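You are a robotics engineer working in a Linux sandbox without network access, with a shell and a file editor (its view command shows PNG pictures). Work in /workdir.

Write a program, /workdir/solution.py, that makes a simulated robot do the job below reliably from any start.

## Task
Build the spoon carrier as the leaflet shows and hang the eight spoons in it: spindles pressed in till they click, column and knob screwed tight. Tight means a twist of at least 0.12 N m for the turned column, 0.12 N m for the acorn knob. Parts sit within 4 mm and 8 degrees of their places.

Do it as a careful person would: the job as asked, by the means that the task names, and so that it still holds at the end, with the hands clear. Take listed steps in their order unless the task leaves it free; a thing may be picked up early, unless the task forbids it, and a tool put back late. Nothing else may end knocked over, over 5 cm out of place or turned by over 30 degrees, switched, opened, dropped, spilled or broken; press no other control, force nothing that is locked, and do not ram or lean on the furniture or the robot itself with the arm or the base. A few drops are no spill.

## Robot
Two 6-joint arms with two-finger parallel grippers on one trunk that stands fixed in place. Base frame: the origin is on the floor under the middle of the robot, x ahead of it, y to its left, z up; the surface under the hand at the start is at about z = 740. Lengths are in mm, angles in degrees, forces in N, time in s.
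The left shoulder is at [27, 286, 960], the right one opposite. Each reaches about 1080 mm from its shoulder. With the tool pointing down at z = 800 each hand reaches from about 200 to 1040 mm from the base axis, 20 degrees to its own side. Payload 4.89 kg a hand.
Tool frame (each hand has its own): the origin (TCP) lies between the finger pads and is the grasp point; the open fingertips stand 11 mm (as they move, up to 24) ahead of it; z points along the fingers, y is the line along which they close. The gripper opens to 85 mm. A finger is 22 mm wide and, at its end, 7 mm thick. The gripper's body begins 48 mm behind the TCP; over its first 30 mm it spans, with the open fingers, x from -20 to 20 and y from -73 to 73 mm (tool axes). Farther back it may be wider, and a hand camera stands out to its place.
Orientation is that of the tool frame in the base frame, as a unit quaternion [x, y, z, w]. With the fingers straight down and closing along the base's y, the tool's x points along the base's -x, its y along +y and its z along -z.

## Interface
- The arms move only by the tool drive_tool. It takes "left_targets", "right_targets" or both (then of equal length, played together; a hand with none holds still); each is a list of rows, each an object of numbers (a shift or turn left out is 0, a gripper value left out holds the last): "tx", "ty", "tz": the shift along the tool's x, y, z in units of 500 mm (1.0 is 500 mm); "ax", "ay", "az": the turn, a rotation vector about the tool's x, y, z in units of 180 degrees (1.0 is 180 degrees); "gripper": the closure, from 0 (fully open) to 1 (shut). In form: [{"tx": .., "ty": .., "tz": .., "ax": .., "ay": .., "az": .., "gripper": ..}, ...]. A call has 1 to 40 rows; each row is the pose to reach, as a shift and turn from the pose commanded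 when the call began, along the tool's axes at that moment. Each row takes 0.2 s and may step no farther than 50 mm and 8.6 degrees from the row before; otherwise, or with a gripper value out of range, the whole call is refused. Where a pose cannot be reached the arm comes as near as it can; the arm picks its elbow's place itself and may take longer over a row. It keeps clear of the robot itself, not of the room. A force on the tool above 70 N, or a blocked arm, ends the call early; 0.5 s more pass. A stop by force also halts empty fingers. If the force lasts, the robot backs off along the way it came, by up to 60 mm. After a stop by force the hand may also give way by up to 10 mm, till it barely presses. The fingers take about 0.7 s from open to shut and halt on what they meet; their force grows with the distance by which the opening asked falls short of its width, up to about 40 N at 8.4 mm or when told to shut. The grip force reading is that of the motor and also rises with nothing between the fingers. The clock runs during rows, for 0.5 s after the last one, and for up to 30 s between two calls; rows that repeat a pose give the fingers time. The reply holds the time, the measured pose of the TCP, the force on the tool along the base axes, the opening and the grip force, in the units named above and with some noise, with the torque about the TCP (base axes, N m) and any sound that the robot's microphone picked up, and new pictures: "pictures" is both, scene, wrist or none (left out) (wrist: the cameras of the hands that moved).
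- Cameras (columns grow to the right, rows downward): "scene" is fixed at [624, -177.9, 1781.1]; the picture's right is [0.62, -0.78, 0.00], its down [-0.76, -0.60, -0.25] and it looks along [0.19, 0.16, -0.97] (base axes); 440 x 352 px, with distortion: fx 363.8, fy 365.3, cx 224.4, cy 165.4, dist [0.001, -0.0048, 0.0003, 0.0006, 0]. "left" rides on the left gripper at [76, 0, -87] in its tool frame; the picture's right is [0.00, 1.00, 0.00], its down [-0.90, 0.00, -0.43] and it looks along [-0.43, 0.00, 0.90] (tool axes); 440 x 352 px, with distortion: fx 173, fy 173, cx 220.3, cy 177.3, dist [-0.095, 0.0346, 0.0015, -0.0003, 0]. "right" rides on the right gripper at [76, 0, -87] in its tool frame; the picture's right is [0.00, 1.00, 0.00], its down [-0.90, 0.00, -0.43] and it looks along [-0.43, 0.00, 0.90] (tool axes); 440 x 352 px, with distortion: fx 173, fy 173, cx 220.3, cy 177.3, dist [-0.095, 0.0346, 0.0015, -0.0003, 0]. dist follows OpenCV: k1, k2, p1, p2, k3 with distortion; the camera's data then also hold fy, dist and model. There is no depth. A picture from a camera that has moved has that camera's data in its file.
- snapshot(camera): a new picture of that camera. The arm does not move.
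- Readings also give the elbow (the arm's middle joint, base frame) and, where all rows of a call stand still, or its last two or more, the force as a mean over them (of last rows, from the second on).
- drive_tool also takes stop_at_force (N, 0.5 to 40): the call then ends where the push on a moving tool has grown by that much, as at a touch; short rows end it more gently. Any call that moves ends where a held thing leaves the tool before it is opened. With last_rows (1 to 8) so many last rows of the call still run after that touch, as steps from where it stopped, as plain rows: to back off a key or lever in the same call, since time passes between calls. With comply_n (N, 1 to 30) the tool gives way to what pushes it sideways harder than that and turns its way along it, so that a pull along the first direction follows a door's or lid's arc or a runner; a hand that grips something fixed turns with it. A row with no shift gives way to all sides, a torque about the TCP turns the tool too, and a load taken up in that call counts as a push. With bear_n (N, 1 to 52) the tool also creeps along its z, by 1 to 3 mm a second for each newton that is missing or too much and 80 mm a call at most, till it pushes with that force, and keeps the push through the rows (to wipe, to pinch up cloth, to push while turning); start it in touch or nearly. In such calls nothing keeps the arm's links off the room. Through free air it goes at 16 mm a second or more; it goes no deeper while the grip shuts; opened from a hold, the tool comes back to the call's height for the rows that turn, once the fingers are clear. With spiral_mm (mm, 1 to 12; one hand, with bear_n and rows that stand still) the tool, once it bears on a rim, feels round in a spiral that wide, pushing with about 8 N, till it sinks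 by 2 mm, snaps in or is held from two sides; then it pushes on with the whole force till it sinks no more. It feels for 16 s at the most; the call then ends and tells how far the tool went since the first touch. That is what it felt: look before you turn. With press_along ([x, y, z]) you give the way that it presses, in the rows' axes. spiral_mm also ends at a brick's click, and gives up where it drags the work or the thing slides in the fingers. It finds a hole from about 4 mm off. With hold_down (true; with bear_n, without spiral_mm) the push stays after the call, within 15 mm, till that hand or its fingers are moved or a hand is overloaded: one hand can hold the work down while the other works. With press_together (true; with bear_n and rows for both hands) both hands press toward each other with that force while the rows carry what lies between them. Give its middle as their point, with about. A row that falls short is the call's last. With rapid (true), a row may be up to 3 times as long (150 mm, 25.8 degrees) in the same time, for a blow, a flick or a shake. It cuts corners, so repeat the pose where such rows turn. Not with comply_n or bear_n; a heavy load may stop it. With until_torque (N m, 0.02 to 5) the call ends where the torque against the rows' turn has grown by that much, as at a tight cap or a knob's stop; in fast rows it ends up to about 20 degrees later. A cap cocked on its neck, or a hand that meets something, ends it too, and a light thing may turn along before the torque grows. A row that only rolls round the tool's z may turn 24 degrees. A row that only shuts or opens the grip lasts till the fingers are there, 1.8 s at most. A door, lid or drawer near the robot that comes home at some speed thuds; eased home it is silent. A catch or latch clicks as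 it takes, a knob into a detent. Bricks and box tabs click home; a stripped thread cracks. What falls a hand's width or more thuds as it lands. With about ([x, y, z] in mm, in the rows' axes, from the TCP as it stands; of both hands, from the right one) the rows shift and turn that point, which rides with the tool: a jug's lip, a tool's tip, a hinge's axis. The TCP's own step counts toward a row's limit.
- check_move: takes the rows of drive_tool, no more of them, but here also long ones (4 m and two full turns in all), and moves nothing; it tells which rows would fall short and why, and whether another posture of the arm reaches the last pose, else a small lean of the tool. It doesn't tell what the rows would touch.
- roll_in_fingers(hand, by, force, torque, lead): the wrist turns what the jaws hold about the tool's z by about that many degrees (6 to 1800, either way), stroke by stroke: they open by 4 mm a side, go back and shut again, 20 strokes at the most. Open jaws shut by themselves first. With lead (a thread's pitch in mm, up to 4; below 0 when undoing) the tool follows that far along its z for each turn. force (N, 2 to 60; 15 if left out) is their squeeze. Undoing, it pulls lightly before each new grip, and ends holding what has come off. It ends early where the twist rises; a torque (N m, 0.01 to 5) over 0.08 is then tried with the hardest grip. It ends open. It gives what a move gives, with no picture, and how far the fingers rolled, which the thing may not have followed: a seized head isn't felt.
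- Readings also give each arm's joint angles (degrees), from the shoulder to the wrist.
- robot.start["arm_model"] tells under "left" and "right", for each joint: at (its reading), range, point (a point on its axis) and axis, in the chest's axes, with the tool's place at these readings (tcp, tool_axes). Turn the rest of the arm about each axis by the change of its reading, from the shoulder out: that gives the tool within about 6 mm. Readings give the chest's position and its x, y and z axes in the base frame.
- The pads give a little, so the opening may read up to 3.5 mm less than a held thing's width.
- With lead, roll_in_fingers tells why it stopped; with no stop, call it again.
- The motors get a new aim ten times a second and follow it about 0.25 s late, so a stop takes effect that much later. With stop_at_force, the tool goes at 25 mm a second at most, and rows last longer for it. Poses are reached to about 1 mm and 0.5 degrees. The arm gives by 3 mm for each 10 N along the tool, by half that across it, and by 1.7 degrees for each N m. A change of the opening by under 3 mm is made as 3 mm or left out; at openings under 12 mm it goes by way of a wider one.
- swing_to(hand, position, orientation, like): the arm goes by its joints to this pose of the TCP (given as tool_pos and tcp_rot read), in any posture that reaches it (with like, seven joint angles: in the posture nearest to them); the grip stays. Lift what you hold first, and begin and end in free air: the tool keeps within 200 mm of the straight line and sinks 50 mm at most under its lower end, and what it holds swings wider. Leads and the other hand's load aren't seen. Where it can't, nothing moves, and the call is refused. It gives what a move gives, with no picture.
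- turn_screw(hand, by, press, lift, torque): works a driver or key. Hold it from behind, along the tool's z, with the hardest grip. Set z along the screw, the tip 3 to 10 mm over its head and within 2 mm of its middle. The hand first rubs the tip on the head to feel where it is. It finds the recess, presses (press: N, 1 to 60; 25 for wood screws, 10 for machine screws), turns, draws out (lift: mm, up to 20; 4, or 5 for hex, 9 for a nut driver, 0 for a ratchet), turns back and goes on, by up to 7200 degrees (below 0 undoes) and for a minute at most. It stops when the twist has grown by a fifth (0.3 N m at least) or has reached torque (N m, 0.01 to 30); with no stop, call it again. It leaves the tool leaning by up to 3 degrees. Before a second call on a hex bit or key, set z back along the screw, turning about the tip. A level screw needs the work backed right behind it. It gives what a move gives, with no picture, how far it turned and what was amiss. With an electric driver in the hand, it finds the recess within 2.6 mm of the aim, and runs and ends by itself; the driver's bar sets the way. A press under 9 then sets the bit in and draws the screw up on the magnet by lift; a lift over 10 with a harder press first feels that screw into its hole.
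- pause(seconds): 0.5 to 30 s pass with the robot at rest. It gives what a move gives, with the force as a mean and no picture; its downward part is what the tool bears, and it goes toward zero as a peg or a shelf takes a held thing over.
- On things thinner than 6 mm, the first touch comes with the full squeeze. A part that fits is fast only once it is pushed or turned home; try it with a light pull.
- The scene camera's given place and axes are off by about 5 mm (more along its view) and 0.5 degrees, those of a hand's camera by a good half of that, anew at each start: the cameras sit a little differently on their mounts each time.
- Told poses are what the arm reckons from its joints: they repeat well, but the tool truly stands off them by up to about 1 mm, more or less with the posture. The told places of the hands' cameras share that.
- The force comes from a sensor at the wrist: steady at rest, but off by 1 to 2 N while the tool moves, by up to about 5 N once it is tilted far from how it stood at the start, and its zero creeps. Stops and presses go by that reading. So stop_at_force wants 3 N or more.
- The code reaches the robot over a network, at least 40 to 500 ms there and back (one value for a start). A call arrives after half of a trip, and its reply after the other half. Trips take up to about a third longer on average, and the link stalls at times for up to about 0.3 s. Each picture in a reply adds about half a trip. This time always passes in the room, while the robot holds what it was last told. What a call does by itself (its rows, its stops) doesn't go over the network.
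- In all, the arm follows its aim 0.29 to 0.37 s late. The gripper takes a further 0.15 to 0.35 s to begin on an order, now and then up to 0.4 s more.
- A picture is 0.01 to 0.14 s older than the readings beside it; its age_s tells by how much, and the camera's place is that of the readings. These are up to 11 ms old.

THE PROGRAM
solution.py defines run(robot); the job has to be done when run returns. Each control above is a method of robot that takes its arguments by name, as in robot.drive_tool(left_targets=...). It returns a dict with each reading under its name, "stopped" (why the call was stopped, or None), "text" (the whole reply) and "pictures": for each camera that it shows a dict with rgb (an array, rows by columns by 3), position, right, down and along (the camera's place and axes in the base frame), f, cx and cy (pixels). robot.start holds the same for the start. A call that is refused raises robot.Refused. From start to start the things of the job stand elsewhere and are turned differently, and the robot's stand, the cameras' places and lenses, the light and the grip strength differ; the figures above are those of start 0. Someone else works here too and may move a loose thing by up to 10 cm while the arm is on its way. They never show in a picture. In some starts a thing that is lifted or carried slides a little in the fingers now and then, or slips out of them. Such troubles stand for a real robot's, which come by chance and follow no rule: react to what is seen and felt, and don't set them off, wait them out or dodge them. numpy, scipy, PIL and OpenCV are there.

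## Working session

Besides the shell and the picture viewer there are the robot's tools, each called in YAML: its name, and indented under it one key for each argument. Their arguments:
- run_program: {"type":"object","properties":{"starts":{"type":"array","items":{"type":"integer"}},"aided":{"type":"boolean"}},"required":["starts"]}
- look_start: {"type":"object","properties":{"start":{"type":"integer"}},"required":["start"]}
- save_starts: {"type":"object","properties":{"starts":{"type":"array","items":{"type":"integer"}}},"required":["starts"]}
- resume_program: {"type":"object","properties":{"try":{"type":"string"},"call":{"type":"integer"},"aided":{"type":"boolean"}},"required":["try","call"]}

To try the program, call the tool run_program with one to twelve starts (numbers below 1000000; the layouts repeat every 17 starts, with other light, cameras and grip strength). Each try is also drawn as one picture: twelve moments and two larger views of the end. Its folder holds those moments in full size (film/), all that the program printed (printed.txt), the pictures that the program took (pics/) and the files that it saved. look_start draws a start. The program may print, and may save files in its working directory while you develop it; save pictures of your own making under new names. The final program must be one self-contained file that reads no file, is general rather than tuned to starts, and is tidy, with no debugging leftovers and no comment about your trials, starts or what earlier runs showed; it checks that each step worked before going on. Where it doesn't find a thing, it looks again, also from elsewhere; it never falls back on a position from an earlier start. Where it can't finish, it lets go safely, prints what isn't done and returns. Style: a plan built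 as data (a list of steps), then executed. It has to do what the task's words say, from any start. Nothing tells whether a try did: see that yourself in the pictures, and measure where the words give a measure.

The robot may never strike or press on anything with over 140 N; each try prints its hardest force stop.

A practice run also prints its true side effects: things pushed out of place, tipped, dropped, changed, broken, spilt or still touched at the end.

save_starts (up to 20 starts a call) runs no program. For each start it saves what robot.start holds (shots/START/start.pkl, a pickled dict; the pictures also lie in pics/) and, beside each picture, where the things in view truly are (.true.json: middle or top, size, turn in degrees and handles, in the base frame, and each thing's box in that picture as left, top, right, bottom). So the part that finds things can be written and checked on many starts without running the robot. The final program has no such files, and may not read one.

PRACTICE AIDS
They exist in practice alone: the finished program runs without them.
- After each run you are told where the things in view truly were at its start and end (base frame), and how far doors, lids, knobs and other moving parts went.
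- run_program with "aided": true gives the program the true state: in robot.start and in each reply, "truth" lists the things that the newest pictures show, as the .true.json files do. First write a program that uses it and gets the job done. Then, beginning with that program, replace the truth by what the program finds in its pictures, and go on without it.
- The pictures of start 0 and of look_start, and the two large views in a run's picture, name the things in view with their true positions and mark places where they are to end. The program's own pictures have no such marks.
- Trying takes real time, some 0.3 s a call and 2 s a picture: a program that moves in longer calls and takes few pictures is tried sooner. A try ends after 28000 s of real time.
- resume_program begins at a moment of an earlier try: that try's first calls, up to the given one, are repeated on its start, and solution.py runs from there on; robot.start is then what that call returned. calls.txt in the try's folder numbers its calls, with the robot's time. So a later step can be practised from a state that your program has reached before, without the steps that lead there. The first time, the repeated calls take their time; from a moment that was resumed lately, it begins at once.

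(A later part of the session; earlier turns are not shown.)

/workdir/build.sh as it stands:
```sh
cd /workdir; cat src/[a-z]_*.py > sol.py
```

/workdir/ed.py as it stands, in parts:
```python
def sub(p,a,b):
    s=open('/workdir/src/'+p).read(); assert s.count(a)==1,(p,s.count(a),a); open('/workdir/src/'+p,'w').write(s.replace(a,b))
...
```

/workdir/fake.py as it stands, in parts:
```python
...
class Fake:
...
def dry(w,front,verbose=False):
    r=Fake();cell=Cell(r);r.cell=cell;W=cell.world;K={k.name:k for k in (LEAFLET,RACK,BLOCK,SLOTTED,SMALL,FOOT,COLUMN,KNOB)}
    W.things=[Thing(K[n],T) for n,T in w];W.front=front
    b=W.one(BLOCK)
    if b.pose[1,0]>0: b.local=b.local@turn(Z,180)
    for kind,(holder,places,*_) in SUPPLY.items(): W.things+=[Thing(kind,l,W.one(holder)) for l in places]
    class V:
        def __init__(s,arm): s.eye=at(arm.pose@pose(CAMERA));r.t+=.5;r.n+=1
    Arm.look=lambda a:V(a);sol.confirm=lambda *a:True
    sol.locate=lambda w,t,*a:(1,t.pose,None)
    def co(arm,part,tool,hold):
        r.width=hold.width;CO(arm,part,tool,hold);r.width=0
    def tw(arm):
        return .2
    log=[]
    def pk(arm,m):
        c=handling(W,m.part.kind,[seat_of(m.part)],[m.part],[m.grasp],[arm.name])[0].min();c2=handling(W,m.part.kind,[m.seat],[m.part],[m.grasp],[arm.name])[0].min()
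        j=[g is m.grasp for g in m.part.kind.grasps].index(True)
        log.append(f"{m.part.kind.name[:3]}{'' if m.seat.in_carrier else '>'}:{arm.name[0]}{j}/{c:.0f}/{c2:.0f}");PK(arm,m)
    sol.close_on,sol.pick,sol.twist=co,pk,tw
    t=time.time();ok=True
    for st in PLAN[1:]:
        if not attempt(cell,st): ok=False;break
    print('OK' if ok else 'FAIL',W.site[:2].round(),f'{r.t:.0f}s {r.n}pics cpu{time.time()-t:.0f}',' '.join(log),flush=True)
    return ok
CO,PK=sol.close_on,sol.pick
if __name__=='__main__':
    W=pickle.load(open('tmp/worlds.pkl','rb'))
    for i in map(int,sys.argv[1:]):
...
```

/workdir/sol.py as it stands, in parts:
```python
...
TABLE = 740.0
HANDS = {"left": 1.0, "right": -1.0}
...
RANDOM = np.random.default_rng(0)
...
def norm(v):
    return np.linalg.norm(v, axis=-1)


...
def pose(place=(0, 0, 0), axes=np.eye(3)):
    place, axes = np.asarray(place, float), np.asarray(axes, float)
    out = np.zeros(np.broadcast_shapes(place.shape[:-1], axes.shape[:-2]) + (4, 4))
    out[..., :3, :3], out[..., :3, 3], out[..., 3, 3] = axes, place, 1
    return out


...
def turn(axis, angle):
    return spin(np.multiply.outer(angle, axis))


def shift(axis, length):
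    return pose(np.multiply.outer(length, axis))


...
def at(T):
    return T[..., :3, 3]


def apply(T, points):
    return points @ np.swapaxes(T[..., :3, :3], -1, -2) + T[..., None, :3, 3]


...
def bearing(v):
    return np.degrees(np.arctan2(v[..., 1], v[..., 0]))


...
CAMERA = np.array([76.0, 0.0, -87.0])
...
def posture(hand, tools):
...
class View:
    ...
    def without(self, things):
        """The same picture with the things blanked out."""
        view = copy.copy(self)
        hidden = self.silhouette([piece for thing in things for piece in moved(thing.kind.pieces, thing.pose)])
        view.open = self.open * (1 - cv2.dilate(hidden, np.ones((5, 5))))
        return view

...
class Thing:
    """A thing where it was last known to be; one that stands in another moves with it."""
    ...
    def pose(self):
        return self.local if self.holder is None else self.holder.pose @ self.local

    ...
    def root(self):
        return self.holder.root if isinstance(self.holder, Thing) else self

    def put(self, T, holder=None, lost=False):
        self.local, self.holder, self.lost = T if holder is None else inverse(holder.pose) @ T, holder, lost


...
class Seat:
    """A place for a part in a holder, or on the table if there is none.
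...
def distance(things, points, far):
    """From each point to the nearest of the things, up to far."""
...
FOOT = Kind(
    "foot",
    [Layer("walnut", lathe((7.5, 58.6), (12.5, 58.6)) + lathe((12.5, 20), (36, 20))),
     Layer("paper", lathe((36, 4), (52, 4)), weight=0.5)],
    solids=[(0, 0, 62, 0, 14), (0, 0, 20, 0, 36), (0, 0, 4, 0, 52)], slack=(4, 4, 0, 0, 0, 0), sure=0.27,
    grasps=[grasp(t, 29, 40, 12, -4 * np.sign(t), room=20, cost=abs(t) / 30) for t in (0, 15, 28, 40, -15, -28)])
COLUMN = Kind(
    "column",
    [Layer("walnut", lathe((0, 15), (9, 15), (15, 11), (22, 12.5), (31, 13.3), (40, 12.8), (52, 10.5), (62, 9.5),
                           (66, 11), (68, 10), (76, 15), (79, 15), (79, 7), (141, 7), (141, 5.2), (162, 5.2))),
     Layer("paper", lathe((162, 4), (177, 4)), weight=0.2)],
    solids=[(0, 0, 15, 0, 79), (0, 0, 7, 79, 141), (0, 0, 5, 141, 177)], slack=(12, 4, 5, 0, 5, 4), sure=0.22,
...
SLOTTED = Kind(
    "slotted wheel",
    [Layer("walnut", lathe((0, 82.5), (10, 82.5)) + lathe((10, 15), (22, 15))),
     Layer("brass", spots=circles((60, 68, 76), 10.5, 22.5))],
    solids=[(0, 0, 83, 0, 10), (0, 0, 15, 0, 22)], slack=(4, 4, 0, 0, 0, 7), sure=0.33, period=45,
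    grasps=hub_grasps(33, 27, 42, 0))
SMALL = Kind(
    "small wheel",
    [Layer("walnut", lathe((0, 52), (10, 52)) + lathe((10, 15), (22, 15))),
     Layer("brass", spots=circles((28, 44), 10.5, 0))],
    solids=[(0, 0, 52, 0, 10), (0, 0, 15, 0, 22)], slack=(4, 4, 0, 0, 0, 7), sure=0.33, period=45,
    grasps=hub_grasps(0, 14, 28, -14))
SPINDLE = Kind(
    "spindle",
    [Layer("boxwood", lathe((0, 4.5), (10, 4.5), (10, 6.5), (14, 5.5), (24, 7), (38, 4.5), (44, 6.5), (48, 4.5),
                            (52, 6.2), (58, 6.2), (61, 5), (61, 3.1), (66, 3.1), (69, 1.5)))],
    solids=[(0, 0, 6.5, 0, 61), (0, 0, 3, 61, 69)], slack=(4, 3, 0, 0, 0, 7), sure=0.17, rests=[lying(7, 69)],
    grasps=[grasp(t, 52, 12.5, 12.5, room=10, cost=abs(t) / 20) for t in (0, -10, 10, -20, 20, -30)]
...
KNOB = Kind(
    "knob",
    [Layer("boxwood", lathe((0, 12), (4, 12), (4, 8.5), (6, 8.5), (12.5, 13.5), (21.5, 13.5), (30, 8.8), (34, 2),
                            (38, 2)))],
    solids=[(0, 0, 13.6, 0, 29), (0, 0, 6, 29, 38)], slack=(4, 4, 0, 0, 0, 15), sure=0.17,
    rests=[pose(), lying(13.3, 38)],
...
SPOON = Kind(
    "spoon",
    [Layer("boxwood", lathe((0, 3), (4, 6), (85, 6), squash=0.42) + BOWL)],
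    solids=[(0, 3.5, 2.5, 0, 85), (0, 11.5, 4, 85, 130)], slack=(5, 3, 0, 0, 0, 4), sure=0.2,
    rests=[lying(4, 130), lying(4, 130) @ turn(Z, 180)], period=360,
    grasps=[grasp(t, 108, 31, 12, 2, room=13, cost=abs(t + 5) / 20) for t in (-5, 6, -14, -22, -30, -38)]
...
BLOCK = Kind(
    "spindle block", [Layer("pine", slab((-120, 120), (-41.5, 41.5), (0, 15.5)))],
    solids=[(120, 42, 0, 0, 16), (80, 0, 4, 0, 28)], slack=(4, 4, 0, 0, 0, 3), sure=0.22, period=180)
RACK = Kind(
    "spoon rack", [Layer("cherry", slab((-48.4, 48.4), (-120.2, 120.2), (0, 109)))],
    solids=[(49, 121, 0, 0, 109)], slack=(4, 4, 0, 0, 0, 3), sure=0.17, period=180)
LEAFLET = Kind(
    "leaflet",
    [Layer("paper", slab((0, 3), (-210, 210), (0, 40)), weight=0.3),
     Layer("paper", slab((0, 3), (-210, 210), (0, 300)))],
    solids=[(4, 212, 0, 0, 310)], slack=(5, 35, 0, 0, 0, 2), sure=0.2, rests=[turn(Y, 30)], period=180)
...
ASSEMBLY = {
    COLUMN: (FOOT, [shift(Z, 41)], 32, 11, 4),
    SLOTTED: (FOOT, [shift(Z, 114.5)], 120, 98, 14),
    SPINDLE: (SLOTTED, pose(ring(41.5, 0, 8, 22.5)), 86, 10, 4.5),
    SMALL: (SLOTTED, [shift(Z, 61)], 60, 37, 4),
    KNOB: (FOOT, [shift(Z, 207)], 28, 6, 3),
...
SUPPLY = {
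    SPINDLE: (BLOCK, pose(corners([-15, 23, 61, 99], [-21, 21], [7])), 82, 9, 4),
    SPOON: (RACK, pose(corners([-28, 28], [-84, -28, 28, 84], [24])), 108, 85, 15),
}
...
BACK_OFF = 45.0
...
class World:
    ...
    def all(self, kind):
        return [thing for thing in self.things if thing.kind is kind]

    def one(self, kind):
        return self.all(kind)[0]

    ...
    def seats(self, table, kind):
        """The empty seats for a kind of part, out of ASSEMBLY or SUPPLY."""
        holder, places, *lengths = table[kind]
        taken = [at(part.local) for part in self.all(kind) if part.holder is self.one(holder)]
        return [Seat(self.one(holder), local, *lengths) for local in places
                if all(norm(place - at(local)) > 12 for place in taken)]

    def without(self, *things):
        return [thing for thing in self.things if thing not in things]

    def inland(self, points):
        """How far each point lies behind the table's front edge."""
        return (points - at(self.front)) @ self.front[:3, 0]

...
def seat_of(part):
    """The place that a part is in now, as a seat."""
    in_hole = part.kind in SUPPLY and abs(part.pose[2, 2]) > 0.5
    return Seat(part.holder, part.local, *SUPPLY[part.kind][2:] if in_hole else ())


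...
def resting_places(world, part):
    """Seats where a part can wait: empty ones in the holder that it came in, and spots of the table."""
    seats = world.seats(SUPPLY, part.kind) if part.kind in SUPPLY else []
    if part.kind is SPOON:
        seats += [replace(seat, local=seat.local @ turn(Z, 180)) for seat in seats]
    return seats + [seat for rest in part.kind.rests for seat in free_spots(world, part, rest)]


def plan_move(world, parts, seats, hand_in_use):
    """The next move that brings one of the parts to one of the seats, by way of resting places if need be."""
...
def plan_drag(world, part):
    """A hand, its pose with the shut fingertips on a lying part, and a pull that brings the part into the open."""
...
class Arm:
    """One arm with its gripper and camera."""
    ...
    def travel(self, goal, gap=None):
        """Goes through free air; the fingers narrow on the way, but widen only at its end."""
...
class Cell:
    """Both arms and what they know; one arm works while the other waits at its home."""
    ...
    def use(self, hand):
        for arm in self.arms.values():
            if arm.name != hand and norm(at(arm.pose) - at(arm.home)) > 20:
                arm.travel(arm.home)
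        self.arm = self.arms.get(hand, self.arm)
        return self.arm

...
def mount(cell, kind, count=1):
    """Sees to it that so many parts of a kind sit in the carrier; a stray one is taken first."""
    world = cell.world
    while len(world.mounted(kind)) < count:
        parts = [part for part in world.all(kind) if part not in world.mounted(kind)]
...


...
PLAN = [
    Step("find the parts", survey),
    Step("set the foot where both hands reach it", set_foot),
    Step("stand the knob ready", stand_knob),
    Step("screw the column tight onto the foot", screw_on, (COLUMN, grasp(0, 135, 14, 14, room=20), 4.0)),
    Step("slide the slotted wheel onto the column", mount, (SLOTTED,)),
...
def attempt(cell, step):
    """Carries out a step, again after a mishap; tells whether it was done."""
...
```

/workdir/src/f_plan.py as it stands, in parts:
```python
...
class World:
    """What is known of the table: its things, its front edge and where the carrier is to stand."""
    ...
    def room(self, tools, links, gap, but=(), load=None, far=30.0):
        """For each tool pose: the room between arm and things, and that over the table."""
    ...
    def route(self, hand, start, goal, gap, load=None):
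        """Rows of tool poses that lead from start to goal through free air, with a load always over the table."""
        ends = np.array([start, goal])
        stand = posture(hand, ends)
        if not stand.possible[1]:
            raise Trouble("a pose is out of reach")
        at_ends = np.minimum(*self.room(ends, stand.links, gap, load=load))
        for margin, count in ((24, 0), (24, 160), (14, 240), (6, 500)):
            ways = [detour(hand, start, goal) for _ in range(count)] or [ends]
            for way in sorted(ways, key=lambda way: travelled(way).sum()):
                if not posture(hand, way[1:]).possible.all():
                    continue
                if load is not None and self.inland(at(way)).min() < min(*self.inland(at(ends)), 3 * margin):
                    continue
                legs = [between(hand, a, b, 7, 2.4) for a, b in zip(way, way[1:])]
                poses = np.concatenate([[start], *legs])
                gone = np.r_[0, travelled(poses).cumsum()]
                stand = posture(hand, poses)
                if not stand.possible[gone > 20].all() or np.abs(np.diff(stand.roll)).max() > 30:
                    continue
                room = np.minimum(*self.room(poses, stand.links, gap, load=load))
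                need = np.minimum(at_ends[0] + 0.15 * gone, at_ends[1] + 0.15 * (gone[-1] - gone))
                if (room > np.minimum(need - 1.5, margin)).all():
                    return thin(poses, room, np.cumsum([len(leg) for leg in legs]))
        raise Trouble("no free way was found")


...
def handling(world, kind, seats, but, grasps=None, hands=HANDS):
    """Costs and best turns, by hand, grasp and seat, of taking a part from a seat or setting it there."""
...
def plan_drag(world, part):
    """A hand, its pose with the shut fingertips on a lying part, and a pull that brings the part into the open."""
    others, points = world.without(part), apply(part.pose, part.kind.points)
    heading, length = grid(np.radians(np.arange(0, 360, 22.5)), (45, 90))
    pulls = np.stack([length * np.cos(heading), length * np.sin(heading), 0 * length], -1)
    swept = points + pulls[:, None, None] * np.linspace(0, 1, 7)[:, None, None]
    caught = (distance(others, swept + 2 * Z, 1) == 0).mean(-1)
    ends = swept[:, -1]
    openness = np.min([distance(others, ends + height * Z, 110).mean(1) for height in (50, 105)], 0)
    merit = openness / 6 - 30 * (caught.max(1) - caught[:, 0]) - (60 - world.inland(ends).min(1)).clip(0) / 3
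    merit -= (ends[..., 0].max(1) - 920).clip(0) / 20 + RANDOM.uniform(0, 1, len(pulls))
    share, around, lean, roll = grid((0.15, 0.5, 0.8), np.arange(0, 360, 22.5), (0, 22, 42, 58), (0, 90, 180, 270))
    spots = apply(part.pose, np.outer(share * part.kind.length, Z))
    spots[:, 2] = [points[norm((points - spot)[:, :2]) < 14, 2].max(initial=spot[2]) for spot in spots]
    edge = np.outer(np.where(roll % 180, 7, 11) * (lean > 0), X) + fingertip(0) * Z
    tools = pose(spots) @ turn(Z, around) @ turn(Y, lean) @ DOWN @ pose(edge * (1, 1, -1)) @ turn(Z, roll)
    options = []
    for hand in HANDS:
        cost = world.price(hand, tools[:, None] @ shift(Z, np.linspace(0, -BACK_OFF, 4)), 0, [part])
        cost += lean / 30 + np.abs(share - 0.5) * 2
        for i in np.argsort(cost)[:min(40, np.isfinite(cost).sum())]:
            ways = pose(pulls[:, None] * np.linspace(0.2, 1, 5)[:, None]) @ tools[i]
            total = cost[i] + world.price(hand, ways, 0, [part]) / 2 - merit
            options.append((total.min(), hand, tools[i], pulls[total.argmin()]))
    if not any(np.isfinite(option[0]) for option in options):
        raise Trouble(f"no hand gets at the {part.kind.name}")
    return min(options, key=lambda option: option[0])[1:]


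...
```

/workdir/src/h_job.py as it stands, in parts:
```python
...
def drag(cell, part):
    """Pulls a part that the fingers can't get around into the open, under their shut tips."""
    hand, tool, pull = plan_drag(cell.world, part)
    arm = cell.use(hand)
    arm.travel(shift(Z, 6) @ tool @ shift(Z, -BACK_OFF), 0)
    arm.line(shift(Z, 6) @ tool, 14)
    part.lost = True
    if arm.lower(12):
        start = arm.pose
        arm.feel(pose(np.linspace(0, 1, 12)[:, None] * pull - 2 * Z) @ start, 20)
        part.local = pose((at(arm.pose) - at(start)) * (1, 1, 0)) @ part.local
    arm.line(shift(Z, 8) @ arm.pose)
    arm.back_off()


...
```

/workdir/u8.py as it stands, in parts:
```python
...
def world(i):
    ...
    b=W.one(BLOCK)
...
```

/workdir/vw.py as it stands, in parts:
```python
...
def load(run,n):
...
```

```bash
cd /workdir && cat > y1.py <<'EOF'
"""planner coverage for stray parts (kinematic)"""
import fake,sol,sys,time,pickle
from sol import *
from fake import Fake,CO,PK
np.set_printoptions(precision=0,suppress=True,linewidth=170)
WS=pickle.load(open('tmp/worlds.pkl','rb'))
def setup(i,kind,rng):
    w,front=WS[i][:-1],WS[i][-1][1]
    r=Fake();cell=Cell(r);r.cell=cell;W=cell.world;K={k.name:k for k in (LEAFLET,RACK,BLOCK,SLOTTED,SMALL,FOOT,COLUMN,KNOB)}
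    W.things=[Thing(K[n],T) for n,T in w];W.front=front
    b=W.one(BLOCK)
    if b.pose[1,0]>0: b.local=b.local@turn(Z,180)
    for k,(holder,places,*_) in SUPPLY.items(): W.things+=[Thing(k,l,W.one(holder)) for l in places]
    class V:
        def __init__(s,arm): s.eye=at(arm.pose@pose(CAMERA));r.t+=.5;r.n+=1
    Arm.look=lambda a:V(a);sol.confirm=lambda *a:True
    sol.locate=lambda w,t,*a:(1,t.pose,None)
    log=[]
    def co(arm,part,tool,hold):
        r.width=hold.width;CO(arm,part,tool,hold);r.width=0
    def pk(arm,m):
        j=[g is m.grasp for g in m.part.kind.grasps].index(True)
        log.append(f"{'' if m.seat.in_carrier else '>'+(m.seat.holder.kind.name[-5:] if m.seat.holder else 'table')}:{arm.name[0]}{j}");PK(arm,m)
    def dg(cell,part):
        hand,tool,pull=plan_drag(cell.world,part);arm=cell.use(hand)
        arm.travel(shift(Z, 6) @ tool @ shift(Z, -BACK_OFF), 0)
        part.local=pose(pull)@part.local;log.append(f'drag{norm(pull):.0f}')
    sol.close_on,sol.pick,sol.twist,sol.drag=co,pk,lambda a:True,dg
    f=f'tmp/stage_{i}_{kind.name}.pkl'
    import os
    if os.path.exists(f):
        s=pickle.load(open(f,'rb'));W.site=s[0]
        for th,(l,h) in zip(W.things,s[1]): th.local,th.holder=l,None if h is None else W.things[h]
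    else:
        for st in PLAN[1:5 if kind is SPINDLE else 15]: assert attempt(cell,st)
        cell.use(None)
        pickle.dump((W.site,[(t.local,None if t.holder is None else W.things.index(t.holder)) for t in W.things]),open(f,'wb'))
    n=rng.integers(8);parts=[W.all(kind)[j] for j in rng.permutation(8)]
    for p in parts[:n]:
        s=W.seats(ASSEMBLY,kind);s=s[rng.integers(len(s))];p.put(s.pose,s.holder)
    log.clear()
    return cell,parts[n],n,log
def scatter(W,part,rng):
    kind=part.kind;a=at(part.pose);c=at(W.one(FOOT).pose)
    while True:
        t=max(0,rng.uniform(-.6,1));p=a+t*(c-a)+rng.normal(0,60,3);p[2]=TABLE
        T=pose(p)@turn(Z,rng.uniform(0,360))@kind.rests[rng.integers(len(kind.rests)) if FLIP else 0]
        for lift in (0,16,109):
            U=shift(Z,lift+.2)@T;P=apply(U,kind.points)
            if distance(W.without(part),P,5).min()>0.05 and W.inland(P).min()>0:
                if lift==0 or distance([W.one(BLOCK if lift==16 else RACK)],(at(U@kind.middle)-8*Z)[None],1)[0]==0: return U
FLIP=False
if __name__=='__main__':
    kind={'spindle':SPINDLE,'spoon':SPOON}[sys.argv[1]];FLIP=len(sys.argv)>4
    for seed in range(int(sys.argv[2]),int(sys.argv[3])):
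        rng=np.random.default_rng(seed);cell,part,n,log=setup(seed%17,kind,rng);W=cell.world
        T=scatter(W,part,rng);part.put(T);P=apply(T,kind.points);t=time.time()
        info=f"{seed} n{n} {part.middle} z{T[2,0]:.0f} d:"+" ".join(f"{k.name[-5:]}{distance([W.one(k)],P,99).min():.0f}" for k in (FOOT,BLOCK,RACK) if distance([W.one(k)],P,99).min()<99)
        try: mount(cell,kind,n+1);res='OK'
        except Trouble as e: res=f'FAIL {e}'
        print(info,res,*log,f'cpu{time.time()-t:.0f}',flush=True)
EOF
(timeout 560 python y1.py spindle 0 34 > tmp/ya.txt 2>&1 & timeout 560 python y1.py spoon 0 34 > tmp/yb.txt 2>&1; wait); cat tmp/ya.txt tmp/yb.txt
```

```text
0 n6 [764.  42. 747.] z-1 d:foot3 OK drag90 >table:l15 >block:l11 :l3 cpu11
1 n3 [825. 204. 747.] z-1 d:block3 OK >block:l6 :l0 cpu5
2 n6 [790. 202. 747.] z-1 d:block53 OK >block:l11 :l3 cpu6
3 n6 [979.  70. 747.] z-1 d:block35 OK >block:l11 :l0 cpu6
4 n5 [813. 293. 747.] z-1 d:block42 OK >block:l11 :l0 cpu5
5 n5 [942. 254. 747.] z-1 d:block1 FAIL the spindle didn't get to its place drag90 drag45 drag45 drag45 drag45 drag45 drag45 drag45 drag45 drag45 drag45 drag45 drag45 drag45 drag45 drag45 cpu39
6 n3 [855.   5. 747.] z-1 d:foot84 block20 OK >table:l15 >block:l8 :l0 cpu10
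7 n7 [738. 113. 747.] z-1 d:foot42 OK >block:l10 :l3 cpu6
8 n5 [998. 233. 747.] z-1 d:block23 OK drag90 drag90 drag90 drag45 drag90 drag90 >table:l14 >block:l10 :l3 cpu20
9 n3 [950. 364. 763.] z-1 d:block0 OK >table:l15 >block:l11 :l0 cpu8
10 n6 [693. -88. 747.] z-1 d:foot14 OK >block:l8 :l3 cpu8
11 n1 [779.  69. 747.] z-1 d:foot38 block90 OK >table:l12 >block:l8 :l0 cpu8
12 n4 [922. 314. 763.] z-1 d:block0 OK >table:l29 >block:l11 :l0 cpu9
13 n7 [856. 188. 747.] z-1 d:block31 OK >table:l14 >block:l10 :l3 cpu11
14 n1 [842. 219. 747.] z-1 d:block9 OK drag90 >block:l10 :l0 cpu5
15 n7 [927. 236. 747.] z-1 d:block20 OK >block:l11 :l3 cpu6
0 n6 [ 701. -211.  744.] z-1 d: rack42 OK >table:r62 :r8 cpu4
1 n3 [ 846. -354.  853.] z-1 d: rack2 OK :r8 cpu2
2 n6 [ 853. -187.  853.] z-1 d: rack2 OK :r8 cpu1
3 n6 [ 996. -140.  744.] z-1 d: rack51 OK :r12 cpu2
4 n5 [ 911. -247.  744.] z-1 d: rack28 OK drag90 >table:r14 :r8 cpu4
5 n5 [837. -65. 744.] z-1 d:foot78  rack26 OK :l6 cpu5
6 n3 [ 912. -134.  744.] z-1 d: rack86 OK >table:r46 :r10 cpu3
7 n7 [ 790. -236.  853.] z-1 d: rack2 OK > rack:r10 :r2 cpu3
8 n5 [888. -95. 744.] z-1 d: rack39 OK :l12 cpu3
9 n3 [830.  67. 744.] z-1 d:foot71 block91  rack55 OK >table:r14 :r10 cpu5
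10 n6 [ 674. -177.  744.] z-1 d:foot59 OK :r8 cpu1
11 n1 [ 926. -281.  853.] z-1 d: rack2 OK >table:r26 :r10 cpu3
12 n4 [ 777. -106.  744.] z-1 d:foot74  rack18 OK drag90 :r8 cpu3
13 n7 [823. -16. 744.] z-1 d:foot32  rack18 OK drag90 drag45 >table:l62 :r8 cpu7
```

```bash
cd /workdir && (timeout 570 python y1.py spindle 16 70 > tmp/ya.txt 2>&1 & timeout 570 python y1.py spoon 14 70 > tmp/yb.txt 2>&1; wait); cat tmp/ya.txt tmp/yb.txt
```

```text
16 n4 [783.  21. 747.] z-1 d:foot17 OK >table:l35 >block:l13 :l0 cpu11
17 n5 [787. 374. 747.] z-1 d:block84 OK >block:l11 :l0 cpu6
18 n7 [801.  61. 747.] z-1 d:foot43 block94 OK >table:l16 >block:l10 :l3 cpu11
19 n4 [853. 478. 763.] z-1 d:block0 OK :l5 cpu1
20 n7 [849. 229. 763.] z-1 d:block0 OK >block:l11 :l3 cpu7
21 n2 [828. 243. 747.] z-1 d:block45 OK >block:l10 :l0 cpu6
22 n6 [805. 254. 747.] z-1 d:block33 OK >block:l10 :l3 cpu7
23 n0 [667. 132. 747.] z-1 d:foot58 OK >table:l16 >block:l8 :l0 cpu10
24 n3 [861.  69. 747.] z-1 d:block77 OK >block:l11 :l0 cpu6
25 n4 [841. 171. 747.] z-1 d:block31 OK >block:l10 :l0 cpu6
26 n6 [898. 177. 747.] z-1 d:block3 OK >table:l46 >block:l10 :l0 cpu11
27 n0 [791. 335. 747.] z-1 d:block55 OK >block:l11 :l0 cpu6
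28 n5 [978. 118. 747.] z-1 d:block16 OK >block:l10 :l0 cpu7
29 n7 [895. 160. 747.] z-1 d:block47 OK >table:l15 >block:l11 :l3 cpu13
30 n0 [685. 202. 747.] z-1 d:foot68 OK >table:l31 >block:l11 :l0 cpu9
31 n4 [939. 299. 763.] z-1 d:block1 OK >table:l45 >block:l10 :l0 cpu10
32 n7 [840. 281. 763.] z-1 d:block0 OK >block:l13 :l3 cpu6
33 n7 [785. 161. 747.] z-1 d:block89 OK >block:l11 :l3 cpu6
34 n0 [814.  97. 747.] z-1 d:foot76 block72 OK >table:l14 >block:l10 :l0 cpu9
35 n0 [783.  76. 747.] z-1 d:foot61 OK >table:l34 >table:l14 >block:l6 :l0 cpu12
36 n3 [710. 278. 747.] z-1 d: OK >block:l10 :l0 cpu6
37 n1 [858.  49. 747.] z-1 d:foot91 block18 OK >table:l15 >block:l9 :l0 cpu10
38 n1 [931. 332. 763.] z-1 d:block0 OK drag90 >block:l11 :l0 cpu6
39 n7 [1015.  127.  747.] z-1 d:block65 OK >table:l32 >block:l10 :l3 cpu11
40 n4 [768.  79. 747.] z-1 d:foot31 block57 OK >block:l13 :l0 cpu6
41 n5 [795. 172. 747.] z-1 d:block40 OK >block:l11 :l0 cpu6
42 n0 [967. 252. 763.] z-1 d:block0 OK >table:l16 >block:l6 :l1 cpu8
43 n4 [873. 118. 747.] z-1 d:block43 OK >table:l15 >block:l11 :l0 cpu10
44 n5 [779. 226. 747.] z-1 d:block47 OK >block:l13 :l0 cpu6
45 n7 [948. 219. 763.] z-1 d:block0 OK >table:l15 >block:l10 :l3 cpu11
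46 n4 [782. 152. 747.] z-1 d:foot71 block96 OK >table:l14 >block:l10 :l0 cpu11
47 n0 [817. 146. 747.] z-1 d:foot60 block56 OK >table:l30 >block:l6 :l0 cpu8
48 n1 [816. 302. 747.] z-1 d:block19 OK >block:l8 :l0 cpu5
49 n0 [804. 110. 747.] z-1 d:foot84 OK >table:l15 >block:l9 :l0 cpu9
50 n6 [910. 101. 747.] z-1 d:block37 OK >block:l11 :l3 cpu5
51 n3 [875.  24. 747.] z-1 d: OK >table:l16 >block:l10 :l0 cpu9
52 n7 [692.  70. 747.] z-1 d:foot10 OK >block:l8 :l3 cpu5
53 n6 [875. 170. 747.] z-1 d:block42 OK >block:l13 :l0 cpu6
54 n2 [770.  32. 747.] z-1 d:foot20 block86 OK drag90 >table:l14 >block:l10 :l0 cpu14
55 n7 [894.  36. 856.] z-1 d: rack1 OK >table:l32 >block:l10 :l3 cpu11
56 n2 [928.  75. 747.] z-1 d:block52 OK >table:l17 >block:l11 :l0 cpu9
57 n0 [838.  60. 747.] z-1 d:foot88 block12 OK >table:r6 >block:l11 :l0 cpu12
58 n4 [731.  81. 747.] z-1 d:foot8 OK >block:l10 :l0 cpu6
59 n6 [833.  77. 747.] z-1 d:foot67 block38 OK >table:l32 >block:l10 :l0 cpu11
60 n1 [809. 256. 747.] z-1 d:block44 OK >table:l14 >block:l10 :l0 cpu9
61 n3 [749. 136. 747.] z-1 d:foot70 OK >table:l33 >block:l10 :l0 cpu12
62 n3 [1018.  208.  747.] z-1 d:block36 OK >block:l13 :l0 cpu6
63 n3 [1001.  399.  747.] z-1 d:block23 OK >table:l13 >block:l10 :l0 cpu11
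64 n4 [857. 288. 763.] z-1 d:block1 OK >block:l10 :l0 cpu6
65 n1 [962. 453. 747.] z-1 d:block2 OK >block:l24 :l0 cpu5
66 n7 [965. 342. 747.] z-1 d:block12 OK >block:l11 :l3 cpu6
67 n6 [958. 190. 763.] z-1 d:block0 OK >table:l16 >block:l13 :l3 cpu10
68 n3 [969. 167. 747.] z-1 d:block1 OK drag90 drag90 >table:r16 >block:l10 :l0 cpu15
69 n0 [811. 120. 747.] z-1 d:block43 OK >table:l15 >block:l6 :l0 cpu8
14 n1 [723.   2. 744.] z-1 d:foot27  rack24 FAIL no free way was found cpu6
15 n7 [ 854. -167.  853.] z-1 d: rack2 OK >table:r14 :r8 cpu4
16 n4 [ 770. -115.  744.] z-1 d:foot40  rack51 OK :r6 cpu3
17 n5 [ 719. -166.  744.] z-1 d:foot70  rack46 OK :l8 cpu3
18 n7 [ 929. -248.  744.] z-1 d: rack25 OK >table:r28 :r8 cpu5
19 n4 [828. -84. 853.] z-1 d: rack2 OK :r12 cpu1
20 n7 [ 817. -147.  744.] z-1 d: rack64 OK >table:r14 :l6 cpu5
21 n2 [ 701. -189.  744.] z-1 d:foot58 OK :r8 cpu2
22 n6 [ 703. -118.  744.] z-1 d:foot56  rack21 OK >table:r30 :l8 cpu7
23 n0 [ 869. -308.  853.] z-1 d: rack2 OK :r4 cpu1
24 n3 [846. -66. 744.] z-1 d:foot44  rack57 OK >table:r46 :r8 cpu5
25 n4 [867.  50. 744.] z-1 d:foot58 block70 OK >table:l62 :l8 cpu4
26 n6 [840. -71. 853.] z-1 d: rack2 OK >table:l16 :l8 cpu5
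27 n0 [675. -86. 744.] z-1 d:foot20 OK drag90 >table:r62 :r8 cpu5
28 n5 [ 994. -192.  744.] z-1 d: rack40 OK drag45 drag90 :l8 cpu6
29 n7 [ 794. -325.  853.] z-1 d: rack2 OK :r12 cpu1
30 n0 [819.  63. 744.] z-1 d:foot29  rack66 OK drag90 >table:l46 :l10 cpu4
31 n4 [700. -89. 853.] z-1 d: rack2 OK >table:l28 :l8 cpu4
32 n7 [809.  29. 744.] z-1 d:foot3  rack27 OK drag90 >table:l14 :l8 cpu5
33 n7 [ 733. -267.  744.] z-1 d: rack36 OK > rack:r12 :r0 cpu4
34 n0 [ 898. -355.  744.] z-1 d: rack8 OK drag90 :r8 cpu4
35 n0 [ 680. -202.  744.] z-1 d: rack12 OK >table:r46 :l8 cpu6
36 n3 [759. -27. 744.] z-1 d:foot7  rack61 OK >table:r32 :r8 cpu4
37 n1 [ 887. -118.  744.] z-1 d: rack20 OK >table:r46 :r10 cpu4
38 n1 [773. -79. 744.] z-1 d:foot12  rack6 OK drag90 :l6 cpu4
39 n7 [ 909. -192.  744.] z-1 d: rack16 OK drag90 >table:r46 :r10 cpu5
40 n4 [ 789. -278.  744.] z-1 d: rack21 OK >table:r62 :r8 cpu4
41 n5 [898. -74. 744.] z-1 d: rack52 OK >table:r62 :l8 cpu4
42 n0 [ 700. -189.  744.] z-1 d: rack7 OK >table:l46 :l8 cpu4
43 n4 [ 750. -241.  853.] z-1 d: rack2 OK :r8 cpu1
44 n5 [ 680. -123.  744.] z-1 d:foot11 OK >table:r46 :l10 cpu6
45 n7 [ 860. -184.  853.] z-1 d: rack2 OK :r8 cpu1
46 n4 [ 786. -235.  853.] z-1 d: rack2 OK >table:l58 :l8 cpu4
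47 n0 [792.  13. 744.] z-1 d:foot21  rack50 OK >table:l32 :l10 cpu5
48 n1 [668. -44. 744.] z-1 d:foot28  rack14 FAIL no free way was found >table:l32 cpu6
49 n0 [846. 104. 744.] z-1 d: rack56 OK >table:l14 :l8 cpu3
50 n6 [ 722. -381.  744.] z-1 d: rack33 OK >table:r62 :r8 cpu3
51 n3 [859. -92. 744.] z-1 d:foot57  rack24 OK drag90 drag90 >table:l46 :l8 cpu6
52 n7 [ 945. -482.  744.] z-1 d: rack78 OK >table:r14 :l8 cpu5
53 n6 [826. -91. 853.] z-1 d: rack2 OK >table:l30 :l8 cpu4
54 n2 [807. -60. 744.] z-1 d:foot2 OK >table:r30 :r10 cpu4
55 n7 [897.   0. 853.] z-1 d: rack2 OK > rack:l6 :r4 cpu4
56 n2 [ 742. -212.  853.] z-1 d: rack2 OK >table:r30 :l8 cpu5
57 n0 [ 872. -221.  744.] z-1 d: rack3 OK drag90 :r12 cpu3
58 n4 [ 833. -316.  853.] z-1 d: rack2 OK :r8 cpu4
59 n6 [830.  56. 744.] z-1 d:foot57 block30 OK :r8 cpu6
60 n1 [815. -49. 853.] z-1 d: rack2 OK :l12 cpu2
61 n3 [ 728. -224.  744.] z-1 d: rack1 OK :l6 cpu3
62 n3 [ 695. -311.  744.] z-1 d: OK :r10 cpu1
63 n3 [954.   3. 744.] z-1 d: rack98 OK drag90 >table:l14 :l8 cpu4
64 n4 [746. -89. 744.] z-1 d:foot28  rack2 OK drag90 :r12 cpu2
65 n1 [671. -86. 853.] z-1 d: rack2 OK >table:l30 :l10 cpu4
66 n7 [945. -57. 853.] z-1 d: rack2 OK :r12 cpu1
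67 n6 [ 941. -438.  744.] z-1 d: rack6 OK drag90 >table:r14 :r8 cpu4
68 n3 [ 850. -270.  853.] z-1 d: rack2 OK >table:r14 :r10 cpu5
69 n0 [ 837. -235.  853.] z-1 d: rack2 OK drag90 :l12 cpu3
```

```bash
cd /workdir && cat ed.py; cat > /tmp/e.py <<'EOF'
from ed import *
sub('src/f_plan.py','''    merit = openness / 6 - 30 * (caught.max(1) - caught[:, 0]) - (60 - world.inland(ends).min(1)).clip(0) / 3
    merit -= (ends[..., 0].max(1) - 920).clip(0) / 20 + RANDOM.uniform(0, 1, len(pulls))
''','''    takes = handling(world, part.kind, [Seat(None, T) for T in pose(pulls) @ part.pose], [part])[0].min((0, 1))
    merit = openness / 12 - takes.clip(0, 20) / 2 + RANDOM.uniform(0, 1, len(pulls))
    merit -= 30 * (caught.max(1) - caught[:, 0]) + (60 - world.inland(ends).min(1)).clip(0) / 3
''')
EOF
PYTHONPATH=. python /tmp/e.py; sh build.sh; python y1.py spindle 5 6; python y1.py spindle 8 9; cat > y2.py <<'EOF'
from y1 import *
import traceback
for seed in (14,48):
    rng=np.random.default_rng(seed);cell,part,n,log=setup(seed%17,SPOON,rng);W=cell.world
    T=scatter(W,part,rng);part.put(T)
    R=World.route
    def r(s,h,a,b,gap,load=None):
        try: return R(s,h,a,b,gap,load)
        except Trouble:
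            st=posture(h,np.array([a,b]));print(h,at(a),a[:3,2]*10,at(b),b[:3,2]*10,gap,load is not None,s.room(np.array([a,b]),st.links,gap,load=load),st.roll,[f.name for f in traceback.extract_stack()[-5:-1]]);raise
    World.route=r
    try: mount(cell,SPOON,n+1)
    except Trouble as e: print(e,log,at(W.one(FOOT).pose),at(W.one(RACK).pose))
    World.route=R
EOF
python y2.py
```

```text
def sub(p,a,b):
    s=open('/workdir/src/'+p).read(); assert s.count(a)==1,(p,s.count(a),a); open('/workdir/src/'+p,'w').write(s.replace(a,b))
def between_(p,a,z,b):
    s=open('/workdir/src/'+p).read(); i=s.index(a); j=s.index(z,i); open('/workdir/src/'+p,'w').write(s[:i]+b+s[j:])
5 n5 [942. 254. 747.] z-1 d:block1 OK drag90 drag45 drag45 drag90 drag90 >table:l16 >block:l10 :l3 cpu24
8 n5 [998. 233. 747.] z-1 d:block23 OK drag45 drag90 drag90 drag90 drag90 drag90 >table:l16 >block:l10 :l3 cpu28
left [627. -76. 808.] [  2.   2. -10.] [668. 300. 807.] [  3.   0. -10.] 12.0 True (array([ 6., 30.]), array([40., 39.])) [73. -1.] ['mount', 'carry', 'place', 'travel']
no free way was found ['>table:l32'] [684.  88. 740.] [ 757. -160.  740.]Traceback (most recent call last):
  File "/tmp/e.py", line 2, in <module>
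    sub('src/f_plan.py','''    merit = openness / 6 - 30 * (caught.max(1) - caught[:, 0]) - (60 - world.inland(ends).min(1)).clip(0) / 3
    ~~~^^^^^^^^^^^^^^^^^^^^^^^^^^^^^^^^^^^^^^^^^^^^^^^^^^^^^^^^^^^^^^^^^^^^^^^^^^^^^^^^^^^^^^^^^^^^^^^^^^^^^^^^^^^^^^^^^^^^^^^^^^^^^^^^^
        merit -= (ends[..., 0].max(1) - 920).clip(0) / 20 + RANDOM.uniform(0, 1, len(pulls))
        ^^^^^^^^^^^^^^^^^^^^^^^^^^^^^^^^^^^^^^^^^^^^^^^^^^^^^^^^^^^^^^^^^^^^^^^^^^^^^^^^^^^^
    ...<2 lines>...
        merit -= 30 * (caught.max(1) - caught[:, 0]) + (60 - world.inland(ends).min(1)).clip(0) / 3
        ^^^^^^^^^^^^^^^^^^^^^^^^^^^^^^^^^^^^^^^^^^^^^^^^^^^^^^^^^^^^^^^^^^^^^^^^^^^^^^^^^^^^^^^^^^^
    ''')
    ^^^^
  File "/workdir/ed.py", line 2, in sub
    s=open('/workdir/src/'+p).read(); assert s.count(a)==1,(p,s.count(a),a); open('/workdir/src/'+p,'w').write(s.replace(a,b))
      ~~~~^^^^^^^^^^^^^^^^^^^
FileNotFoundError: [Errno 2] No such file or directory: '/workdir/src/src/f_plan.py'
```

```bash
cd /workdir && sed -i "s#'src/f_plan.py'#'f_plan.py'#" /tmp/e.py && cat >> /tmp/e.py <<'EOF'
sub('f_plan.py','for margin, count in ((24, 0), (24, 160), (14, 240), (6, 500)):','for margin, count, inland in ((24, 0, 70), (24, 160, 70), (14, 240, 40), (6, 500, 15), (4, 700, -200)):')
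sub('f_plan.py','min(*self.inland(at(ends)), 3 * margin):','min(*self.inland(at(ends)), inland):')
sub('f_plan.py','through free air, with a load always over the table."""','through free air, with a load kept over the table."""')
EOF
PYTHONPATH=. python /tmp/e.py; sh build.sh; (python y1.py spindle 5 6; python y1.py spindle 8 9;python y1.py spindle 68 69) & python y2.py; wait
```

```text
5 n5 [942. 254. 747.] z-1 d:block1 OK drag45 >block:l10 :l3 cpu7
8 n5 [998. 233. 747.] z-1 d:block23 FAIL the spindle didn't get to its place drag90 drag45 drag45 drag45 drag90 drag45 drag90 drag90 drag90 drag45 drag45 drag90 drag90 >table:l14 >block:l10 cpu46
68 n3 [969. 167. 747.] z-1 d:block1 OK drag90 >table:l14 >block:l10 :l0 cpu11
```

```bash
cd /workdir && cat > y2.py <<'EOF'
from y1 import *
for seed in (8,):
    rng=np.random.default_rng(seed);cell,part,n,log=setup(seed%17,SPINDLE,rng);W=cell.world
    T=scatter(W,part,rng);part.put(T)
    for k in (BLOCK,RACK,LEAFLET,FOOT,SMALL,KNOB): t=W.one(k);print(k.name,at(t.pose),bearing(t.pose[:3,0]))
    print(part.middle,bearing(part.pose[:3,2]))
    for h in HANDS:
        c=handling(W,SPINDLE,[seat_of(part)],[part])[0];print(c.min((1,2)))
    seats=[Seat(None,pose((dx,dy,0))@T) for dx in (-60,-30,0,30) for dy in range(-150,151,30)]
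    print(handling(W,SPINDLE,seats,[part])[0].min((0,1)).reshape(4,-1))
    W.things=[t for t in W.things if t.root.kind is not LEAFLET]
    print(handling(W,SPINDLE,seats,[part])[0].min((0,1)).reshape(4,-1))
    print(plan_move(W,[part],W.seats(ASSEMBLY,SPINDLE),'left'))
EOF
python y2.py
```

```text
spindle block [926. 250. 740.] -93.4602560971974
spoon rack [ 831. -267.  740.] 18.686425583578835
leaflet [1092.  -37.  740.] -5.236873558471598
foot [692.  56. 740.] 49.73499951160498
small wheel [895. 475. 740.] -2.258169702098449e-16
knob [ 670. -125.  740.] 45.000000000000014
[998. 233. 747.] 92.5722894784067
[inf inf]
[inf inf]
[[ 2.  2. inf inf inf inf inf inf inf inf  1.]
 [ 2.  3. inf inf inf inf inf inf inf inf  2.]
 [inf inf inf inf inf inf inf inf inf inf inf]
 [inf inf inf inf inf inf inf inf inf inf inf]]
[[ 2.  2. inf inf inf inf inf inf inf inf  1.]
 [ 2.  3. inf inf inf inf inf inf inf inf  2.]
 [inf inf inf inf inf inf inf inf inf inf inf]
 [inf inf inf inf inf inf inf inf inf inf inf]]
None
```

```bash
cd /workdir && cat > /tmp/e.py <<'EOF'
from ed import *
sub('f_plan.py','np.radians(np.arange(0, 360, 22.5)), (45, 90))','np.radians(np.arange(0, 360, 22.5)), (40, 80, 140))')
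sub('f_plan.py','np.linspace(0, 1, 7)[:, None, None]\n    caught','np.linspace(0, 1, 11)[:, None, None]\n    caught')
sub('f_plan.py','takes.clip(0, 20) / 2 + RANDOM','takes.clip(0, 20) / 2 - (length + ends[..., 0].max(1).clip(900)) / 50\n    merit += RANDOM')
sub('h_job.py','pose(np.linspace(0, 1, 12)[:, None] * pull - 2 * Z)','pose(np.linspace(0, 1, 20)[:, None] * pull - 2 * Z)')
EOF
PYTHONPATH=. python /tmp/e.py; sh build.sh; (python y1.py spindle 5 6; python y1.py spindle 8 9;python y1.py spindle 68 69) & python y1.py spoon 0 20 flip; wait
```

```text
0 n6 [ 701. -211.  744.] z-1 d: rack42 OK >table:r62 :r8 cpu4
1 n3 [ 822. -422.  853.] z-1 d: rack2 OK :r12 cpu1
5 n5 [942. 254. 747.] z-1 d:block1 OK drag40 >block:l10 :l3 cpu8
2 n6 [ 853. -187.  853.] z-1 d: rack2 OK :r8 cpu4
3 n6 [ 996. -140.  744.] z1 d: rack51 OK >table:r13 > rack:r9 :r0 cpu8
8 n5 [998. 233. 747.] z-1 d:block23 OK drag40 drag140 >block:l13 :l3 cpu10
4 n5 [ 911. -247.  744.] z1 d: rack28 OK drag80 >table:r15 > rack:r9 :r0 cpu10
68 n3 [969. 167. 747.] z-1 d:block1 OK drag140 >table:r32 >block:l10 :l0 cpu15
5 n5 [837. -65. 744.] z-1 d:foot78  rack26 OK :l6 cpu6
6 n3 [ 912. -134.  744.] z1 d: rack86 OK drag40 >table:r31 > rack:r9 :r0 cpu8
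7 n7 [ 793. -462.  744.] z-1 d: rack14 OK > rack:r10 :r2 cpu6
8 n5 [888. -95. 744.] z-1 d: rack39 OK :l12 cpu4
9 n3 [984. -34. 744.] z-1 d: OK :l10 cpu2
10 n6 [ 674. -177.  744.] z-1 d:foot59 OK :r8 cpu2
11 n1 [ 802. -291.  744.] z1 d: rack5 FAIL the spoon didn't get to its place drag80 drag40 drag40 drag40 drag40 drag40 drag40 drag40 drag40 drag40 drag40 drag40 drag40 drag40 drag40 drag40 cpu52
12 n4 [ 918. -103.  744.] z1 d: rack6 OK drag140 >table:l31 >table:l15 > rack:r13 :r3 cpu13
13 n7 [ 805. -309.  744.] z1 d: rack24 OK > rack:r9 :r0 cpu5
14 n1 [723.   2. 744.] z1 d:foot27  rack24 FAIL no free way was found cpu11
15 n7 [813.  12. 744.] z-1 d:foot53  rack41 OK >table:l10 :r8 cpu6
16 n4 [ 770. -115.  744.] z1 d:foot40  rack51 FAIL the spoon didn't get to its place drag140 drag40 drag40 drag40 drag40 drag40 drag40 drag40 drag40 drag40 drag40 drag40 drag40 drag40 drag40 drag40 cpu55
17 n5 [ 719. -166.  744.] z-1 d:foot70  rack46 OK :l8 cpu3
18 n7 [ 929. -248.  744.] z1 d: rack25 OK >table:r47 >table:l15 > rack:r9 :r2 cpu14
19 n4 [828. -84. 853.] z1 d: rack2 OK >table:l15 > rack:r9 :r0 cpu9
```

```bash
cd /workdir && cat > y2.py <<'EOF'
import y1
from y1 import *
y1.FLIP=True
import traceback
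for seed in (16,11,14):
    rng=np.random.default_rng(seed);cell,part,n,log=setup(seed%17,SPOON,rng);W=cell.world
    T=scatter(W,part,rng);part.put(T)
    for k in (RACK,FOOT): t=W.one(k);print(k.name,at(t.pose),bearing(t.pose[:3,0]))
    print(part.middle,bearing(part.pose[:3,2]))
    c=handling(W,SPOON,[seat_of(part)],[part])[0];print('take',[(h,g) for h,g,_ in zip(*np.nonzero(np.isfinite(c)))].__repr__().replace('np.int64',''))
    rests=resting_places(W,part);c=handling(W,SPOON,rests,[part])[0]
    for i,s in enumerate(rests):
        if s.holder is not None: print(at(s.local),s.local[0,0],[(int(h),int(g)) for h,g in zip(*np.nonzero(np.isfinite(c[...,i]))) if g<22])
    R=World.route
    def r(s,h,a,b,gap,load=None):
        try: return R(s,h,a,b,gap,load)
        except Trouble:
            st=posture(h,np.array([a,b]));print(h,at(a),a[:3,2]*10,at(b),b[:3,2]*10,gap,load is not None,s.room(np.array([a,b]),st.links,gap,load=load),st.roll,[f.name for f in traceback.extract_stack()[-5:-1]]);raise
    World.route=r
    if seed==14:
        try: mount(cell,SPOON,n+1)
        except Trouble as e: print(e,log,at(W.one(FOOT).pose),at(W.one(RACK).pose))
    World.route=R
EOF
python y2.py
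```

```text
spoon rack [ 856. -316.  740.] -0.04614444405844415
foot [692. -16. 740.] 44.79754937777296
[ 770. -115.  744.] -109.57539063650616
take [((1), (9)), ((1), (61))]
[-28. -84.  24.] 1.0 [(1, 0), (1, 1), (1, 2), (1, 3), (1, 4), (1, 5), (1, 6), (1, 8), (1, 10), (1, 12)]
[-28.  84.  24.] 1.0 [(1, 0), (1, 1), (1, 2), (1, 3), (1, 4), (1, 5), (1, 6), (1, 8), (1, 10), (1, 12)]
[ 28. -84.  24.] 1.0 [(1, 0), (1, 1), (1, 2), (1, 3), (1, 4), (1, 5), (1, 6), (1, 8)]
[ 28. -28.  24.] 1.0 [(1, 0), (1, 1), (1, 2), (1, 3), (1, 4), (1, 5), (1, 6), (1, 8)]
[28. 84. 24.] 1.0 [(1, 0), (1, 1), (1, 2), (1, 3), (1, 4), (1, 5), (1, 6), (1, 8)]
[-28. -84.  24.] -1.0 [(1, 0), (1, 1), (1, 7)]
[-28.  84.  24.] -1.0 []
[ 28. -84.  24.] -1.0 [(1, 1), (1, 7)]
[ 28. -28.  24.] -1.0 []
[28. 84. 24.] -1.0 []
spoon rack [ 879. -272.  740.] 7.65840321863695
foot [692. -16. 740.] 44.79754937777296
[ 802. -291.  744.] 84.708443400329
take []
[ 28. -28.  24.] 1.0 [(1, 0), (1, 2), (1, 3), (1, 4), (1, 5), (1, 6), (1, 8)]
[28. 28. 24.] 1.0 [(1, 0), (1, 2), (1, 3), (1, 4), (1, 5), (1, 6), (1, 8)]
[ 28. -28.  24.] -1.0 [(1, 1), (1, 7)]
[28. 28. 24.] -1.0 []
spoon rack [ 757. -160.  740.] 32.37065706481628
foot [684.  88. 740.] 52.0627171548336
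[723.   2. 744.] -153.91478225424706
take []
[ 28. -84.  24.] 1.0 [(1, 0), (1, 1), (1, 2), (1, 3), (1, 4), (1, 5), (1, 6), (1, 8)]
[28. 84. 24.] 1.0 [(0, 0), (0, 1), (0, 2), (0, 3), (0, 4), (0, 5), (0, 6), (0, 8), (1, 0), (1, 1), (1, 2), (1, 3), (1, 4), (1, 5), (1, 6), (1, 8)]
[ 28. -84.  24.] -1.0 [(1, 0), (1, 1), (1, 2), (1, 7), (1, 9)]
[28. 84. 24.] -1.0 [(0, 0), (0, 1), (0, 2), (0, 7), (0, 9), (1, 0), (1, 1), (1, 2), (1, 3), (1, 7), (1, 9)]
```

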